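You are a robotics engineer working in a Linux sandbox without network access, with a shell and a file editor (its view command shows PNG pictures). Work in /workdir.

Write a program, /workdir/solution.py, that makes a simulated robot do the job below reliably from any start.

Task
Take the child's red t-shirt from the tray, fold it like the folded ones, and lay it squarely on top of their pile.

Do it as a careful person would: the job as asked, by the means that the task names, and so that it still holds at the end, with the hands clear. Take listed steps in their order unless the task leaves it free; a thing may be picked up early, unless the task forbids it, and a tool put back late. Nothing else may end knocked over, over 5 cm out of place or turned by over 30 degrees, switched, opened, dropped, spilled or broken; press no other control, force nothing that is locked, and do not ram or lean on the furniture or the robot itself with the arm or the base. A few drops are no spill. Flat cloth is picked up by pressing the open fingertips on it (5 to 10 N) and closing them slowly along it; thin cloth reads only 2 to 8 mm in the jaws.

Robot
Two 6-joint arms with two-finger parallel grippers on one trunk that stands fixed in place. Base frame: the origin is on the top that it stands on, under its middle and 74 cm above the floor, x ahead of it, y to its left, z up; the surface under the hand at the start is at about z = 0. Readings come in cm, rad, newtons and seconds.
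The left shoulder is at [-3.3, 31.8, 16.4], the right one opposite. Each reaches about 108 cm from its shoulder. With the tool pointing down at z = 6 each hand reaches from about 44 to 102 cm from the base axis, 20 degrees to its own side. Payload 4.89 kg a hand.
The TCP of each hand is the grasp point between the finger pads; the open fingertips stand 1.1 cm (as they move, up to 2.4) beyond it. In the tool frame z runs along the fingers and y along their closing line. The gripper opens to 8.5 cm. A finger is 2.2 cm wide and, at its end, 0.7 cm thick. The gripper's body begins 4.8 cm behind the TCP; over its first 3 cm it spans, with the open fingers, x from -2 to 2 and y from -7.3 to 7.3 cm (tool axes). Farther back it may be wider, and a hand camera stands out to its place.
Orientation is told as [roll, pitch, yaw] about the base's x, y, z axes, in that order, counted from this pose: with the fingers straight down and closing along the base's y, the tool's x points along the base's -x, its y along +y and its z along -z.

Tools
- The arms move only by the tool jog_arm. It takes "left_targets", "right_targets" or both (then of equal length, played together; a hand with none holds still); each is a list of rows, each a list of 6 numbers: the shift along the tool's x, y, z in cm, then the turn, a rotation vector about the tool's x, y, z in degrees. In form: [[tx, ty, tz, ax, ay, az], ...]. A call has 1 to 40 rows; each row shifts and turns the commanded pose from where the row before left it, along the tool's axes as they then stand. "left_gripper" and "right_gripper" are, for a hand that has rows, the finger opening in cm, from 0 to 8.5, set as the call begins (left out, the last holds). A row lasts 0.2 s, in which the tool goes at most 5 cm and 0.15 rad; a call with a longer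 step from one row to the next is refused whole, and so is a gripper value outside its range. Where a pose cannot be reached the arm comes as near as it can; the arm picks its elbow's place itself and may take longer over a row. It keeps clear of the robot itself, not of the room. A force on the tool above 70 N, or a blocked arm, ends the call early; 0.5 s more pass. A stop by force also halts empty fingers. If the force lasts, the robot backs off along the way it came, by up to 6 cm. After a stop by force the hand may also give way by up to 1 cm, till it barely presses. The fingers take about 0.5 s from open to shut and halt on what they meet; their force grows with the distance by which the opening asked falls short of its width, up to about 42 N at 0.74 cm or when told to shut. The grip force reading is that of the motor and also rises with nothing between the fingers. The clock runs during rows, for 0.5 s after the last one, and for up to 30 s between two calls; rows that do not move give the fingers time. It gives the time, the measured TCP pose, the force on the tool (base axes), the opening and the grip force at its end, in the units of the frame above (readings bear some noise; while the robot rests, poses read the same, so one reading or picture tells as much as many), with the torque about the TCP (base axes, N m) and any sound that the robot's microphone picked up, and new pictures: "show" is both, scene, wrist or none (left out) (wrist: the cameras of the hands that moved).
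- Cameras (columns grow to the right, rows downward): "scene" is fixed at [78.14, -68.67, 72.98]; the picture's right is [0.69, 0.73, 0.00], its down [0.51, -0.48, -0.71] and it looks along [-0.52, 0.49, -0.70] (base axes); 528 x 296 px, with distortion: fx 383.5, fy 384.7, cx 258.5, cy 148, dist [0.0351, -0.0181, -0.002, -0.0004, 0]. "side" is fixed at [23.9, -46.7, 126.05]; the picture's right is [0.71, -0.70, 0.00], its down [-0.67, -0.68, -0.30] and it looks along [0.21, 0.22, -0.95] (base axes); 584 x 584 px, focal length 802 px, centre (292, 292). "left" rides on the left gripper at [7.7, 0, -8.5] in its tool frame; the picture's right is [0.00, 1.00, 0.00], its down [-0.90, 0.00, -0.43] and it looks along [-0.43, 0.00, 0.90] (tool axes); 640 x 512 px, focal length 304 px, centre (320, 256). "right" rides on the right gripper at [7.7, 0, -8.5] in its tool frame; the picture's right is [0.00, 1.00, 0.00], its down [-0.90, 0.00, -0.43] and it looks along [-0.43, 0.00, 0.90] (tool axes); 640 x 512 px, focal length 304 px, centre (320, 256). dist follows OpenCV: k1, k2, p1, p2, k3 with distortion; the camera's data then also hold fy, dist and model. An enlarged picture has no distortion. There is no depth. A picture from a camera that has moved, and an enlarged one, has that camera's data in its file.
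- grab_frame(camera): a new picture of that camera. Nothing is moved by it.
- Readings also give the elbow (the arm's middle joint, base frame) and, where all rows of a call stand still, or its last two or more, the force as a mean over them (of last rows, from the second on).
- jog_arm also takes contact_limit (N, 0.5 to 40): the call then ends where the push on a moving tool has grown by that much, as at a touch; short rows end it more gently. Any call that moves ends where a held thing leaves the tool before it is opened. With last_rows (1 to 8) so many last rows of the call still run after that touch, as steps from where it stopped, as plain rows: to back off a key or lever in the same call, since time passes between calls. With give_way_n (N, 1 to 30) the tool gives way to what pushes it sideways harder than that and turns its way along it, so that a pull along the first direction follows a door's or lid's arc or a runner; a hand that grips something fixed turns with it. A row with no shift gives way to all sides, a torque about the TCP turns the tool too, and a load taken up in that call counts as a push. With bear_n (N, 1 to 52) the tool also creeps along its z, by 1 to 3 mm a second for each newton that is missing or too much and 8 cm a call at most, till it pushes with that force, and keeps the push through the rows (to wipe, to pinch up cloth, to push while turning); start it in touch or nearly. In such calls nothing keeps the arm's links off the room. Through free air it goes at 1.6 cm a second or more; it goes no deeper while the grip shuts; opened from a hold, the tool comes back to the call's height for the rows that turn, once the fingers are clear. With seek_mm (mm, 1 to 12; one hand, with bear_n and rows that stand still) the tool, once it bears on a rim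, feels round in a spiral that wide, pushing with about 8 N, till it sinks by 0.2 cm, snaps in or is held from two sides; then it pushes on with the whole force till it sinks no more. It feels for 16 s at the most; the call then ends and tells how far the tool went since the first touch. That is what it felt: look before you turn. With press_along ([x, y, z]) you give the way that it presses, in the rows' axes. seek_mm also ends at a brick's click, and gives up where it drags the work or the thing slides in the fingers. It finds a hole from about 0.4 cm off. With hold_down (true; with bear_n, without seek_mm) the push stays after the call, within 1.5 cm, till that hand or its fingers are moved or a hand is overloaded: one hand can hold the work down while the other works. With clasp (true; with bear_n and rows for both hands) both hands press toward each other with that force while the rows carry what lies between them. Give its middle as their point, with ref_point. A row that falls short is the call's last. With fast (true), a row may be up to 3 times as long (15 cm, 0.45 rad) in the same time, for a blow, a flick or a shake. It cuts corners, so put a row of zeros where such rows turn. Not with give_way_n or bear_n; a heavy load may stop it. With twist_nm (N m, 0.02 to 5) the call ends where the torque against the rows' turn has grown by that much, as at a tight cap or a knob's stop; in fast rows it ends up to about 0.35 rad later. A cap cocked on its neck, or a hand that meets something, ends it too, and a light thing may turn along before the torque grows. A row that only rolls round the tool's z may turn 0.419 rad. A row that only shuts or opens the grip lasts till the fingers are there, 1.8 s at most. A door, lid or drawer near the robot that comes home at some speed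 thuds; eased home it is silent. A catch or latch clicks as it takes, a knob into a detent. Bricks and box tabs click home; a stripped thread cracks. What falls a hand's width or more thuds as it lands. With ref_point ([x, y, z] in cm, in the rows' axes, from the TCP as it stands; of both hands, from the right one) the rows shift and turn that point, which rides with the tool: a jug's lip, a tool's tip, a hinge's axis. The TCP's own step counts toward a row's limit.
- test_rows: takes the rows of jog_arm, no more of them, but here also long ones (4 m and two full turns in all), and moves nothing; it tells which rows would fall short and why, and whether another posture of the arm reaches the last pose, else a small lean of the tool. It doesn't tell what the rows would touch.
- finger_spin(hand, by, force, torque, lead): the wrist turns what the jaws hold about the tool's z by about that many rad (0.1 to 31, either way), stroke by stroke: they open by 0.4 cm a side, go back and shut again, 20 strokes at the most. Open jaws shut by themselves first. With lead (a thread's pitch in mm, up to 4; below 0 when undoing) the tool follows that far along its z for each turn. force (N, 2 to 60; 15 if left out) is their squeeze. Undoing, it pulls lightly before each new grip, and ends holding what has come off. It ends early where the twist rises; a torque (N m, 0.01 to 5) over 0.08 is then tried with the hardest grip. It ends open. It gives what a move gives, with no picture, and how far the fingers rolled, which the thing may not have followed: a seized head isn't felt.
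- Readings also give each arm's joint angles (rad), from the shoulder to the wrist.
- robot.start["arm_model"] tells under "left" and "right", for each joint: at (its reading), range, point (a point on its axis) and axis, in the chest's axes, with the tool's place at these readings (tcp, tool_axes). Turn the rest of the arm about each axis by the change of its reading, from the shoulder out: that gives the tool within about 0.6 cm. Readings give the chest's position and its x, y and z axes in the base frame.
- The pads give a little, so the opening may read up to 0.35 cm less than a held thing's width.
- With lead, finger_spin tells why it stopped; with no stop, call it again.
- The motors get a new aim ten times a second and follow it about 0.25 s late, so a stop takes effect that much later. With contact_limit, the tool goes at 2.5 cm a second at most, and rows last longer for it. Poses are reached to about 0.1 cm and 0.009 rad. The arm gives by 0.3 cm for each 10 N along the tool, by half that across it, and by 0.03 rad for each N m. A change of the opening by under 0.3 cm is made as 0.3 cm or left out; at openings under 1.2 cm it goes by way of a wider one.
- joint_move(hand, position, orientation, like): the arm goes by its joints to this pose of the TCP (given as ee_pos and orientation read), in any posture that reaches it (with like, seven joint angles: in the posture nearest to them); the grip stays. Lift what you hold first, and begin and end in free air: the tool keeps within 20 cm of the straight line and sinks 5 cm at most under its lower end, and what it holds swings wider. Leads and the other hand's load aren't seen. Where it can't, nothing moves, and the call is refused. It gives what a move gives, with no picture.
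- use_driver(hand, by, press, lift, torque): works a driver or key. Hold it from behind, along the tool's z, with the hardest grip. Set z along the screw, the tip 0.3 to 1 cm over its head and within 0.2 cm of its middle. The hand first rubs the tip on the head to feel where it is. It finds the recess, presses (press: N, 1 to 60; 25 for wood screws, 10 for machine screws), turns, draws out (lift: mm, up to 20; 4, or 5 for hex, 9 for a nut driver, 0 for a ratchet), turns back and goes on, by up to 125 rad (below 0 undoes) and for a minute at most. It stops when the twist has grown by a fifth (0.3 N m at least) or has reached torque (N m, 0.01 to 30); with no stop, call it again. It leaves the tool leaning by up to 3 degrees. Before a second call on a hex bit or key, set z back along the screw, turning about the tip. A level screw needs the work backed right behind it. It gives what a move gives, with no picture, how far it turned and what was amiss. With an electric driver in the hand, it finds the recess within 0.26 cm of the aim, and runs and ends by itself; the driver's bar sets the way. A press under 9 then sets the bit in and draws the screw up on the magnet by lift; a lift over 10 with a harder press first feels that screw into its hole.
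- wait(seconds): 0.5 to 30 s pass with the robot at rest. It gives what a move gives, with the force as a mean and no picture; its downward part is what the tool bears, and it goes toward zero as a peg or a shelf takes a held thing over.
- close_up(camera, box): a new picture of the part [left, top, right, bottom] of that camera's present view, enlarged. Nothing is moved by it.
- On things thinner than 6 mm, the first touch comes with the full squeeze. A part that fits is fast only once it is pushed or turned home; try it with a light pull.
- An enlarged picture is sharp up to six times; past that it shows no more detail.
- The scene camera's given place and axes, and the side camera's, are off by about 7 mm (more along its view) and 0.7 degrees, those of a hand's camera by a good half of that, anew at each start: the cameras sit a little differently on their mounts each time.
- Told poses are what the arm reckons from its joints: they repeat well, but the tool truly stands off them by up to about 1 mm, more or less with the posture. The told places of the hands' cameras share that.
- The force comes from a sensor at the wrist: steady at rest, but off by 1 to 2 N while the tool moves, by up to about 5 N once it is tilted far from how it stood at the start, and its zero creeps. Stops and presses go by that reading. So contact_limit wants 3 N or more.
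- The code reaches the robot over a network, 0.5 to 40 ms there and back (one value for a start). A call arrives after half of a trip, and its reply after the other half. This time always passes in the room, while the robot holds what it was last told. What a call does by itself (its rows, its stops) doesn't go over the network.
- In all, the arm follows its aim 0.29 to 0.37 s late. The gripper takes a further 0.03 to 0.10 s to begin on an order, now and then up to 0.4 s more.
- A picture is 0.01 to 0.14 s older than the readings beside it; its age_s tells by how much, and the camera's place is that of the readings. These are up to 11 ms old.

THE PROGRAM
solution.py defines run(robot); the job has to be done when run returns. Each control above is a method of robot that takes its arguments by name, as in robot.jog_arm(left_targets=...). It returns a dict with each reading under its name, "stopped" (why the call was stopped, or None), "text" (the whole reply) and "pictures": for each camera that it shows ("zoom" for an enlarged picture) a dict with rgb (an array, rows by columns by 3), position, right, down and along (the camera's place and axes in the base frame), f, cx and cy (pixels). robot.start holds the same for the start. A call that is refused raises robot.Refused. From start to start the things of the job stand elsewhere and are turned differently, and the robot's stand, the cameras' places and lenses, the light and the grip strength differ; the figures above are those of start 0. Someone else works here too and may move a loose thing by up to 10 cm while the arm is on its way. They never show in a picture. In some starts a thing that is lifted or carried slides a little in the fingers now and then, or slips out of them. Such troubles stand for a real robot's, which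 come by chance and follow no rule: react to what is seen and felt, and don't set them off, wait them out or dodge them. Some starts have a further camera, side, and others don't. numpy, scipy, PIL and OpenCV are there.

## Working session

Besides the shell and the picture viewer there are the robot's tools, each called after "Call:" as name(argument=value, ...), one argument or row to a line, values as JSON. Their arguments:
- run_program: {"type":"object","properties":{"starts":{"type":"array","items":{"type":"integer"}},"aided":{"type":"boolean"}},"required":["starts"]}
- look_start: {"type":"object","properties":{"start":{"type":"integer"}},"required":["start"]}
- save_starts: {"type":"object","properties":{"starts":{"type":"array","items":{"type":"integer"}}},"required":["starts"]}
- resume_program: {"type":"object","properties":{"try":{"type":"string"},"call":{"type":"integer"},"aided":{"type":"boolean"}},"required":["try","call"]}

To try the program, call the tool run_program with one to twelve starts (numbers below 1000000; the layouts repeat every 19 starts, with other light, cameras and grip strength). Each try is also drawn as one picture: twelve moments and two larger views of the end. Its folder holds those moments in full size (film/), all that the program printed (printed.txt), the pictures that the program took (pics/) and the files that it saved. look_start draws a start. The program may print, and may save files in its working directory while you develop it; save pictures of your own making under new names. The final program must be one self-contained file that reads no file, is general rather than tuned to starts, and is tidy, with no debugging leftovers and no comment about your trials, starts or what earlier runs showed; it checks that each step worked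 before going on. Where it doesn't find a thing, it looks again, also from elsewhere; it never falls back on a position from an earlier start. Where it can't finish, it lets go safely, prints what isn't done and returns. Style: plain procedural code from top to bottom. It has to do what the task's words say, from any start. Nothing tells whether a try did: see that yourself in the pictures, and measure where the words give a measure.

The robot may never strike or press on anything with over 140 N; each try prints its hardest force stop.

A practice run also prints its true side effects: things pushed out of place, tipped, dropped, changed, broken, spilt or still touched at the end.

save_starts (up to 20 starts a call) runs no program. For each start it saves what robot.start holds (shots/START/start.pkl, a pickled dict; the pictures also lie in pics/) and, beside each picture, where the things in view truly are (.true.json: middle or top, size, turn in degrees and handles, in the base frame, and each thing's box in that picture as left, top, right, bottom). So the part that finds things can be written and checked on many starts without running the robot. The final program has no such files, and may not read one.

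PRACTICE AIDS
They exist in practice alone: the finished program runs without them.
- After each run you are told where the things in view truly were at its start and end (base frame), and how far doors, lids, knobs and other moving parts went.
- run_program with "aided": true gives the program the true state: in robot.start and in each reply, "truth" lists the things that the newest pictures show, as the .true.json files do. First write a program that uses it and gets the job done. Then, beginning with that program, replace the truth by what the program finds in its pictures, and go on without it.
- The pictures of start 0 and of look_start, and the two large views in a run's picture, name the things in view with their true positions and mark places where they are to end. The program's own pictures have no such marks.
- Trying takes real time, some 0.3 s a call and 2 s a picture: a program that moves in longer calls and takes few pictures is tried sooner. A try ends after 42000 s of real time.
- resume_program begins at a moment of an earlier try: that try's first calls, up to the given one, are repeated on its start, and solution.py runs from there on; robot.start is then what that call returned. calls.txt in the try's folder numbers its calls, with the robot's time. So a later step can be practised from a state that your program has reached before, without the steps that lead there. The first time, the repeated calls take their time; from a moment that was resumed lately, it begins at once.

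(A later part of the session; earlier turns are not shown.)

View /tmp/m.png

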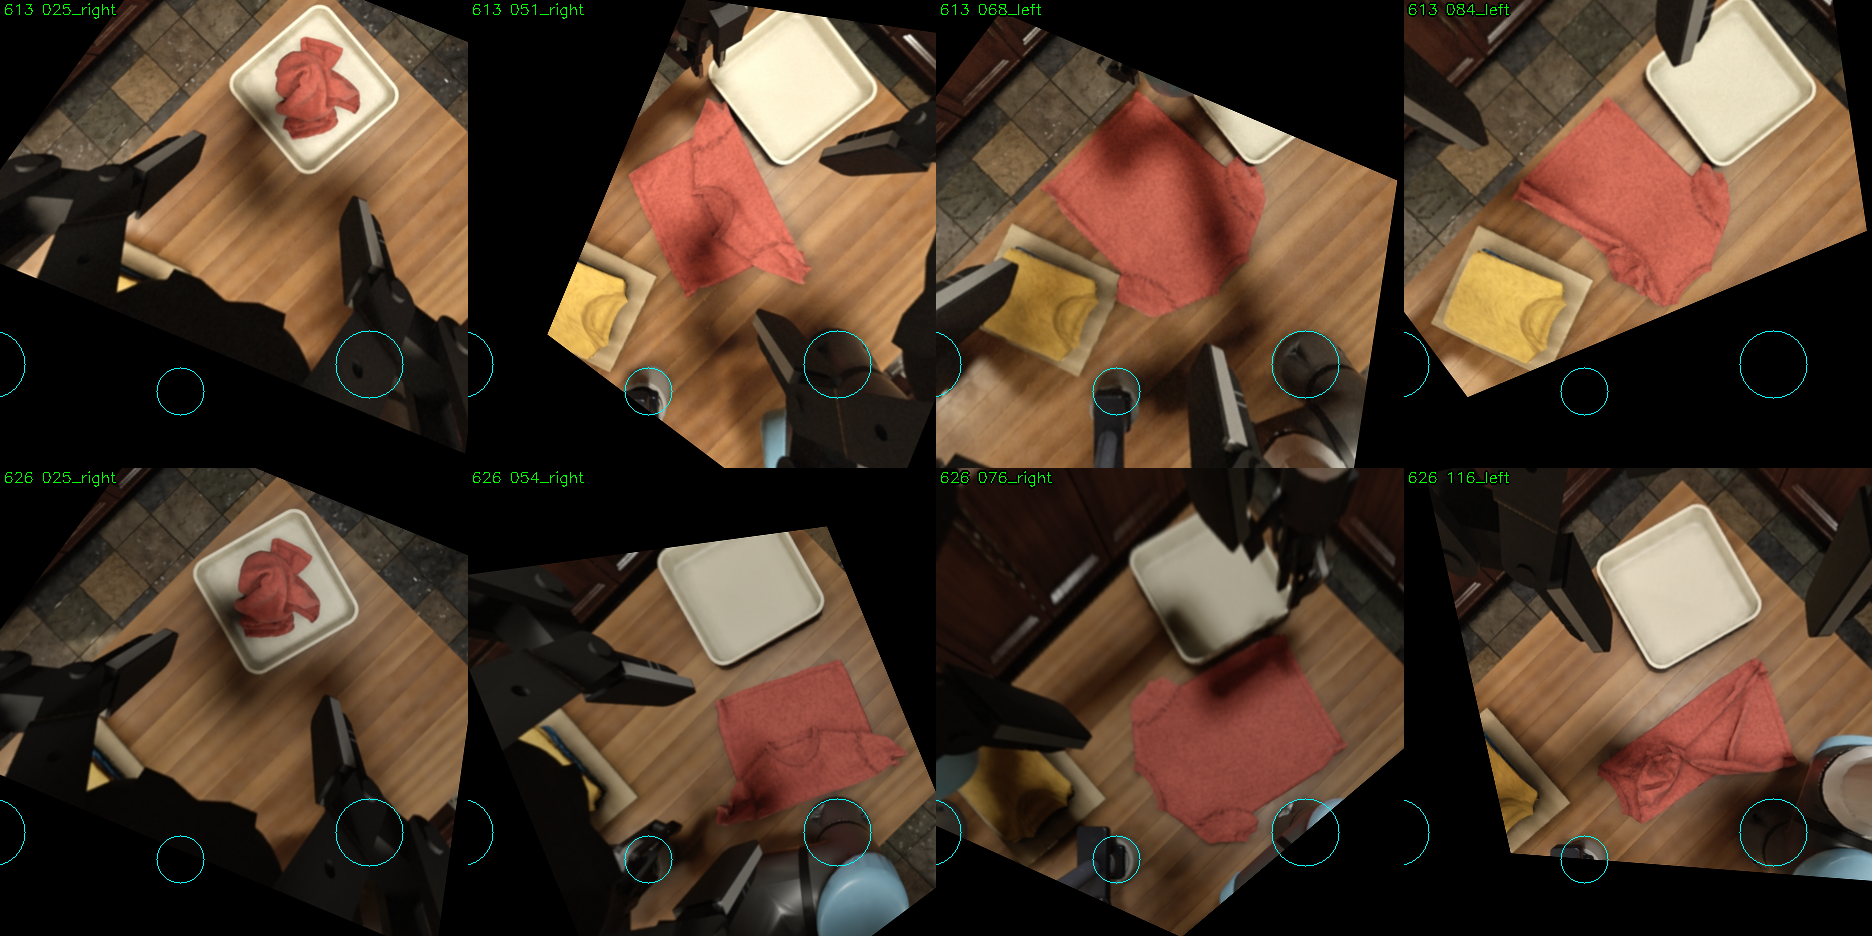

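```bash
cd /workdir; wc -l dev/*.py; cat dev/build.sh; cat dev/p1_arms.py
```

```text
    29 dev/data.py
    15 dev/fin.py
    68 dev/kin.py
   137 dev/lib0.py
   142 dev/lib1.py
    28 dev/mock.py
    15 dev/mont.py
    23 dev/ortho.py
   327 dev/p1_arms.py
   102 dev/p2_look.py
   127 dev/p35_shirt.py
   148 dev/p3_find.py
   475 dev/p4_plan.py
   472 dev/p5_steps.py
    25 dev/plan_view.py
    12 dev/pre.py
    10 dev/shirts.py
    18 dev/show.py
     4 dev/sub.py
    13 dev/sumup.py
    13 dev/top.py
    18 dev/x_cal.py
    92 dev/x_carry.py
   111 dev/x_exp.py
    27 dev/x_fault.py
    32 dev/x_gather.py
    31 dev/x_log.py
    46 dev/x_probe.py
    11 dev/x_slide.py
  2571 total
#!/bin/bash
# build.sh [extra files...]: concatenates the parts (+ extras) into solution.py
cd /workdir; cat dev/p1_*.py dev/p2_*.py dev/p3_*.py dev/p35_*.py dev/p4_*.py dev/p5_*.py "$@" > solution.py; python -m py_compile solution.py && wc -l solution.py
"""Take the red t-shirt from its tray, fold it and lay it on the pile of folded ones.

Both hands shake the shirt out by its sleeves and lay it flat on its face by its hem. One hand folds
the sides in; both fold the collar over to the hem, and carry the bundle to the pile by its fold.
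Where they cannot both reach the pile, its board is slid out for that and back again. All places
come from the hands' cameras. Lengths are in cm; angles are in rad unless they are called degrees.
"""
import contextlib
import functools
import itertools

import cv2
import numpy as np
from scipy import ndimage
from scipy.spatial import cKDTree
from scipy.spatial.transform import Rotation

HANDS = ("left", "right")
OTHER = {"left": "right", "right": "left"}
UP = np.array([0.0, 0.0, 1.0])

# The robot: two mirrored six-joint arms and the camera mast between them.
MIRROR = {"left": -1, "right": 1}
SHOULDER = {"left": np.array([6.0, 42.0, 16.4]), "right": np.array([6.0, -42.0, 16.4])}
BASE_LINE = 3.0
UPPER_ARM, FOREARM, WRIST_OFFSET, WRIST, TOOL = 42.5, 39.2, 13.35, 10.0, 24.2
JOINT_LOW = np.array([-2.967, -1.658, 0.035, -1.152, 0.3, -3.054])
JOINT_HIGH = np.array([2.967, 1.955, 2.862, 4.765, 2.84, 3.054])
MAST = (np.array([[0.3, 0.0, 8.0], [0.0, 0.0, 0.0]]), np.array([[-17.0, 0.0, 82.0], [0.0, 0.0, 5.0]]),
        np.array([1.8, 5.4]))
LINK_RADII = np.array([7.6, 6.0, 5.0, 6.1, 4.3, 4.6, 4.1, 4.0, 1.9, 2.5, 1.4])
KEEP_OFF = 2.6
TOOL_DOWN = np.diag([-1.0, 1.0, -1.0])
FINGERTIP, FINGER_WIDTH = 2.4, 2.2
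CAMERA_PLACE = np.array([7.7, 0.0, -8.5])
CAMERA_AXES = np.array([[0.0, 1.0, 0.0], [-0.903, 0.0, -0.429], [-0.429, 0.0, 0.903]])
FOCAL, PICTURE_MIDDLE = 303.8, np.array([320.0, 256.0])
WIDE_OPEN = 8.5
TUCKED = np.array([0.0, -0.62, 2.0, 1.38, np.pi / 2, 0.0])
PARKED = np.array([-1.9, -0.3, 1.85, 1.55, np.pi / 2, 0.0])

# The things: the heights of the tray's rim and of the pile, how far the pile's board stands out under it,
# the hue from which on cloth counts as red, and about how long and wide a shirt is, flat and folded.
TRAY_RIM, PILE_HEIGHT, BOARD_MARGIN = 3.0, 5.0, 3.6
BOARD, BOARD_HEIGHT, BOARD_INSET, BOARD_PRESS = np.array([28.0, 24.0]), 0.8, 0.9, 15
RIM = np.array([place for place in itertools.product(np.linspace(-0.5, 0.5, 9), repeat=2) if 0.5 in np.abs(place)])
RED = 0.22
BODY, FOLDED, TOLERANCE = np.array([44.0, 32.0]), np.array([23.0, 18.5]), 2.5

# Planning: the step between tool orientations, the grid of the reach maps and the heights of a pinch.
NOTCH = np.radians(15)
REACH_HALF, REACH_CELL, REACH_LEVELS = 102, 3.0, np.linspace(0.5, 45.5, 4)
APPROACH = (16.0, 12.0, 8.0, 4.0, 0.4)
PINCH = len(APPROACH) - 1
SLIDE_COST, DEAD_END, MOST_SETBACKS = 35, 440, 12

# The way of the fingertips that lay the hanging bundle on the pile (along, height).
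LAY = np.array([(-22, 31), (-20.5, 27), (-17, 23.5), (-13.5, 20), (-10, 16.5), (-6.5, 13), (-3, 9.5), (0, 6.5)])
CARRY_INSET, CARRY_LEAD = 1.5, 3.1

# The ways of laying the shirt down with two hands, in a frame at the end of the stroke: the corners of the
# stroke (along, height), one side of the outlines that the body and the sleeves come to lie on, and the
# places that both hands, or one of them, must be able to pinch afterwards.
STROKES = {
    "sleeves": {"way": [(-30, 42), (-30, 31.5)], "span": 42, "choices": 24, "both": [(-24.5, 14)], "either": [],
                "body": [(1, 0), (1, 16), (-28, 16), (-28, 0)], "sleeves": [(0, 22), (-5, 20)]},
    "hem": {"way": [(-44.5, 44), (-37.5, 38)], "span": 29, "choices": 12, "both": [(-39, 7.5), (2, 7.5)], "either": [(0, 15), (-30, 18), (-15, 0)],
            "body": [(2.5, 0), (2.5, 16), (-37, 16), (-42, 6), (-42, 0)], "sleeves": [(-25, 20), (-29, 22), (-33, 21)]},
    "relay": {"way": [(-12, 42), (-12, 31.5)], "span": 42, "choices": 40, "both": [(0, -21)], "either": [],
              "body": [(3, 0), (3, 16), (-14, 16), (-14, 0)], "sleeves": []},
}

# What is known at the moment: the robot, its last readings and what it has seen.
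world = {}


class Setback(Exception):
    """A step did not work out."""


class OutOfShape(Setback):
    """The shirt has to be spread out and folded anew."""


# ---------------------------------------------------------------- geometry

def unit(vector):
    return vector / np.linalg.norm(vector, axis=-1, keepdims=True)


def length(vector):
    return np.linalg.norm(vector, axis=-1)


def dot(a, b):
    return np.einsum("...i,...i->...", a, b)


def wrap(angle):
    return (angle + np.pi) % (2 * np.pi) - np.pi


def heading(vector):
    return np.arctan2(vector[..., 1], vector[..., 0])


def direction(angle):
    return np.stack([np.cos(angle), np.sin(angle)], -1)


def leftward(vector):
    return np.stack([-vector[..., 1], vector[..., 0]], -1)


def raised(xy, z):
    xy = np.asarray(xy, float)
    return np.concatenate([xy, np.broadcast_to(np.asarray(z, float)[..., None], xy.shape[:-1] + (1,))], -1)


def subdivide(rows, counts):
    """The rows, with the step to each next one cut into so many equal parts."""
    parts = [np.linspace(a, b, int(n) + 1)[1:] for a, b, n in zip(rows, rows[1:], counts)]
    return np.concatenate([np.asarray(rows)[:1]] + parts)


def pick(capsules, index):
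    starts, ends, radii = capsules
    return starts[..., index, :], ends[..., index, :], radii[index]


def gap(first, second):
    """The least distance between two sets of capsules (starts, ends, radii)."""
    u, v = (first[1] - first[0])[..., :, None, :], (second[1] - second[0])[..., None, :, :]
    w = first[0][..., :, None, :] - second[0][..., None, :, :]
    uu, vv, uv, uw, vw = dot(u, u), dot(v, v), dot(u, v), dot(u, w), dot(v, w)
    s = np.clip((uv * vw - vv * uw) / np.maximum(uu * vv - uv * uv, 1e-9), 0, 1)
    t = np.clip((uv * s + vw) / vv, 0, 1)
    s = np.clip((uv * t - uw) / uu, 0, 1)
    squared = dot(w, w) + s * (s * uu + 2 * uw) + t * (t * vv - 2 * vw) - 2 * s * t * uv
    return (np.sqrt(np.maximum(squared, 0)) - first[2][:, None] - second[2]).min((-1, -2))


# ---------------------------------------------------------------- the arms

def arm_plane(hand, pan):
    """The level directions along the arm and toward the side on which its wrist is set off."""
    out = raised(direction(MIRROR[hand] * pan), 0)
    return out, MIRROR[hand] * np.cross(UP, out)


def skeleton(hand, q):
    """The elbow, the wrist's points, the TCP, the tool's axes and the arm's side at joint angles q."""
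    out, side = arm_plane(hand, q[..., 0])
    lift, bend, pitch, swing, spin = (q[..., i, None] for i in range(1, 6))
    elbow = SHOULDER[hand] + UPPER_ARM * (np.sin(lift) * out + np.cos(lift) * UP)
    wrist = elbow + FOREARM * (np.sin(lift + bend) * out + np.cos(lift + bend) * UP)
    droop = lift + bend - pitch
    link = np.cos(droop) * out - np.sin(droop) * UP
    z = np.cos(swing) * side - np.sin(swing) * (np.cos(droop) * UP + np.sin(droop) * out)
    x = -np.cos(spin) * link - MIRROR[hand] * np.sin(spin) * np.cross(z, link)
    knee = wrist + WRIST_OFFSET * side
    root = knee + WRIST * link
    return elbow, wrist, knee, root, root + TOOL * z, np.stack([x, np.cross(z, x), z], -1), side


def tool_pose(hand, q):
    return skeleton(hand, q)[4:6]


def joints_for(hand, tcp, axes):
    """The joint angles for a pose of the tool; NaN where it is out of reach."""
    x, z = axes[..., 0], axes[..., 2]
    root = tcp - TOOL * z - SHOULDER[hand]
    with np.errstate(invalid="ignore", divide="ignore"):
        pan = wrap(MIRROR[hand] * heading(root) - np.arcsin(WRIST_OFFSET / length(root[..., :2])))
        out, side = arm_plane(hand, pan)
        droop = np.arctan2(-dot(z, out), -z[..., 2])
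        link = np.cos(droop)[..., None] * out - np.sin(droop)[..., None] * UP
        reach, rise = dot(root - WRIST * link, out), (root - WRIST * link)[..., 2]
        bend = np.arccos((reach ** 2 + rise ** 2 - UPPER_ARM ** 2 - FOREARM ** 2) / (2 * UPPER_ARM * FOREARM))
        lift = np.arctan2(reach, rise) - np.arctan2(FOREARM * np.sin(bend), UPPER_ARM + FOREARM * np.cos(bend))
        spin = MIRROR[hand] * np.arctan2(-dot(np.cross(z, link), x), -dot(link, x))
        pitch = wrap(lift + bend - droop - 1.8) + 1.8
        return np.stack([pan, lift, bend, pitch, np.arccos(dot(z, side)), spin], -1)


def links(hand, q):
    """The arm as capsules: foot, shoulder, upper arm, elbow, forearm, wrist (3), camera, knuckles, tips."""
    elbow, wrist, knee, root, tcp, axes, side = skeleton(hand, q)
    x, y, z = np.moveaxis(axes, -1, 0)
    shoulder = np.broadcast_to(SHOULDER[hand], tcp.shape)
    ends = [(shoulder * [1, 1, 0], shoulder + UP), (shoulder, shoulder + 14.1 * side),
            (shoulder + 13.9 * side, elbow + 13.9 * side), (elbow + 15.7 * side, elbow - side),
            (elbow + 0.7 * side, wrist + 0.7 * side), (wrist - 1.6 * side, knee),
            (knee + 0.24 * (knee - root), root), (root - 2.1 * z, tcp - 9 * z),
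            (tcp - 12 * z + 4 * x, tcp - 10.5 * z + 8.2 * x),
            (tcp - 6 * z - 5 * y, tcp - 6 * z + 5 * y), (tcp - 4.2 * y, tcp + 4.2 * y)]
    return np.stack([a for a, _ in ends], -2), np.stack([b for _, b in ends], -2), LINK_RADII


def clearance(hand, q, other_q=None):
    """How far the arm is from its limits, the table, the robot's body and the other arm."""
    arm = links(hand, q)
    moving, wrist = pick(arm, slice(2, None)), pick(arm, slice(5, None))
    lowest = np.minimum(arm[0], arm[1])[..., 2] - LINK_RADII
    room = [gap(wrist, pick(arm, slice(0, 3))) - world["keep_off"], gap(moving, MAST) - world["keep_off"],
            lowest[..., 2:9].min(-1) - 5.5, lowest[..., 9] - 1,
            40 * (np.minimum(q - JOINT_LOW, JOINT_HIGH - q).min(-1) - 0.02), 20 * (q[..., 2] - 0.22)]
    if other_q is not None:
        room.append(gap(moving, links(OTHER[hand], other_q)) - world["keep_off"])
    return np.nan_to_num(np.min(room, 0), nan=-99)


def crowding(room):
    """What it costs to have so little clearance."""
    return 0.5 * np.clip(3 - room, 0, None) ** 2 + 100 * (room < 0)


def leaning(closing, side, ahead, twist):
    """Tool axes for jaws that close along a heading, leant across and along that line, then twisted."""
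    angles = np.stack(np.broadcast_arrays(side, ahead, closing + twist - np.pi / 2), -1)
    turn = Rotation.from_euler("yxz", angles.reshape(-1, 3)).as_matrix()
    return turn.reshape(angles.shape[:-1] + (3, 3)) @ TOOL_DOWN


def pose(hand):
    reading = world["reading"]
    turn = Rotation.from_euler("xyz", reading[hand + "_orientation"]).as_matrix()
    return np.array(reading[hand + "_ee_pos"], float), turn @ TOOL_DOWN


def joints(hand):
    return np.delete(world["reading"][hand + "_joint angles"], 2)


def jog(rows, grip=None, **options):
    """One call of jog_arm with rows for each hand that is named."""
    for hand, targets in rows.items():
        options[hand + "_targets"] = np.asarray(targets, float).tolist()
        if grip is not None:
            options[hand + "_gripper"] = float(grip)
    world["reading"] = world["robot"].jog_arm(**options)
    return world["reading"]["stopped"]


def stay(hands, rows, grip=None, **options):
    return jog({hand: np.zeros((rows, 6)) for hand in hands}, grip, **options)


def follow(paths, step=4.5, grip=None, **options):
    """Move the hands together through their lists of poses."""
    paths = {hand: [pose(hand)] + list(path) for hand, path in paths.items()}
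    rows = {hand: [] for hand in paths}
    for leg in range(len(next(iter(paths.values()))) - 1):
        moves = {}
        for hand, path in paths.items():
            (start, axes), (end, end_axes) = path[leg:leg + 2]
            moves[hand] = end - start, axes, Rotation.from_matrix(axes.T @ end_axes).as_rotvec()
        count = int(max(max(length(shift) / step, length(turn) / 0.145) for shift, _, turn in moves.values())) + 1
        for (hand, (shift, axes, turn)), k in itertools.product(moves.items(), range(count)):
            axes = axes @ Rotation.from_rotvec(turn * k / count).as_matrix()
            rows[hand].append(np.r_[axes.T @ shift, np.degrees(turn)] / count)
    for first in range(0, len(next(iter(rows.values()))), 40):
        stopped = jog({hand: part[first:first + 40] for hand, part in rows.items()}, grip, **options)
        if stopped or "out of reach" in world["reading"]["text"]:
            break
    for hand, path in paths.items():
        if length(pose(hand)[0] - path[-1][0]) > 1.5 and not (stopped and "contact_limit" in options):
            raise Setback(f"the {hand} hand did not get where it was to go ({stopped or 'out of reach'})")


def poses(ways, part=slice(None)):
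    """The lists of poses for this part of the hands' ways, which are given in joint angles."""
    return {hand: list(zip(*tool_pose(hand, way[part]))) for hand, way in ways.items()}


def free_route(hand, start, goal, other):
    """Joint angles along a clear way past the other arm, direct or by way of the tucked arm; else None."""
    if np.abs(goal - start).max() < 0.01:
        return np.array([start])
    floor = min(tool_pose(hand, np.array([start, goal]))[0][:, 2].min() - 1.5, 20)
    needed = min(clearance(hand, start, other) - 0.2, max(clearance(hand, goal, other), 0) - 0.2, 1.5)
    if clearance(hand, goal, other) < needed:
        return None
    tucked = np.array([TUCKED + q * [1, 0, 0, 0, 0, 1] for q in (start, goal)])
    shares, best = np.linspace(0, 1, 6), None
    ways = [[start, start + a * (tucked[0] - start), goal + b * (tucked[1] - goal), goal]
            for a, b in itertools.product(shares, shares)]
    random = np.random.default_rng(0)
    detours = [[start, *(tucked + random.uniform(0, 0.9, (2, 1)) ** 2 * ([start, goal] - tucked) + shift), goal]
               for shift in random.normal(size=(200, 2, 6)) * [0.4, 0.15, 0.2, 0.3, 0.3, 0.4]]
    for batch in (ways, detours):
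        for way in map(np.array, batch):
            steps = np.abs(np.diff(way, axis=0)).max(1)
            if best is None or steps.sum() < best[0]:
                route = subdivide(way, np.ceil(steps / 0.05))
                if clearance(hand, route, other).min() >= needed and tool_pose(hand, route)[0][:, 2].min() >= floor:
                    best = steps.sum(), route
        if best:
            return best[1]
    return None


def even_rows(hand, route):
    """The route thinned out to poses that are one full row apart."""
    fine = subdivide(route, np.full(len(route) - 1, 4))
    tcp, axes = tool_pose(hand, fine)
    turns = Rotation.from_matrix(np.swapaxes(axes[:-1], 1, 2) @ axes[1:]).magnitude()
    effort = np.r_[0, np.cumsum(np.maximum(length(np.diff(tcp, axis=0)) / 4.3, turns / 0.138) + 1e-6)]
    marks = np.linspace(0, effort[-1], int(effort[-1]) + 2)[1:]
    return np.stack([np.interp(marks, effort, angle) for angle in fine.T], -1)


def travel(goals):
    """Take both empty hands to their joint angles, one by one. One arm may first have to wait aside."""
    now = {hand: joints(hand) for hand in HANDS}
    asides = [goals] + [dict.fromkeys(HANDS, TUCKED + [pan, 0, 0, 0, 0, 0]) for pan in (-1.9, -1.0, -2.6, 0.0)]
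    for aside, (first, second) in itertools.product(asides, itertools.permutations(HANDS)):
        legs = [(first, now[first], aside[first], now[second]), (second, now[second], goals[second], aside[first]),
                (first, aside[first], goals[first], goals[second])]
        routes = list(itertools.takewhile(lambda route: route is not None, itertools.starmap(free_route, legs)))
        if len(routes) == len(legs):
            for (hand, *_), route in zip(legs, routes):
                if len(route) > 1:
                    follow(poses({hand: even_rows(hand, route)}), grip=WIDE_OPEN)
            return
    raise Setback("the arms have no clear way")
```

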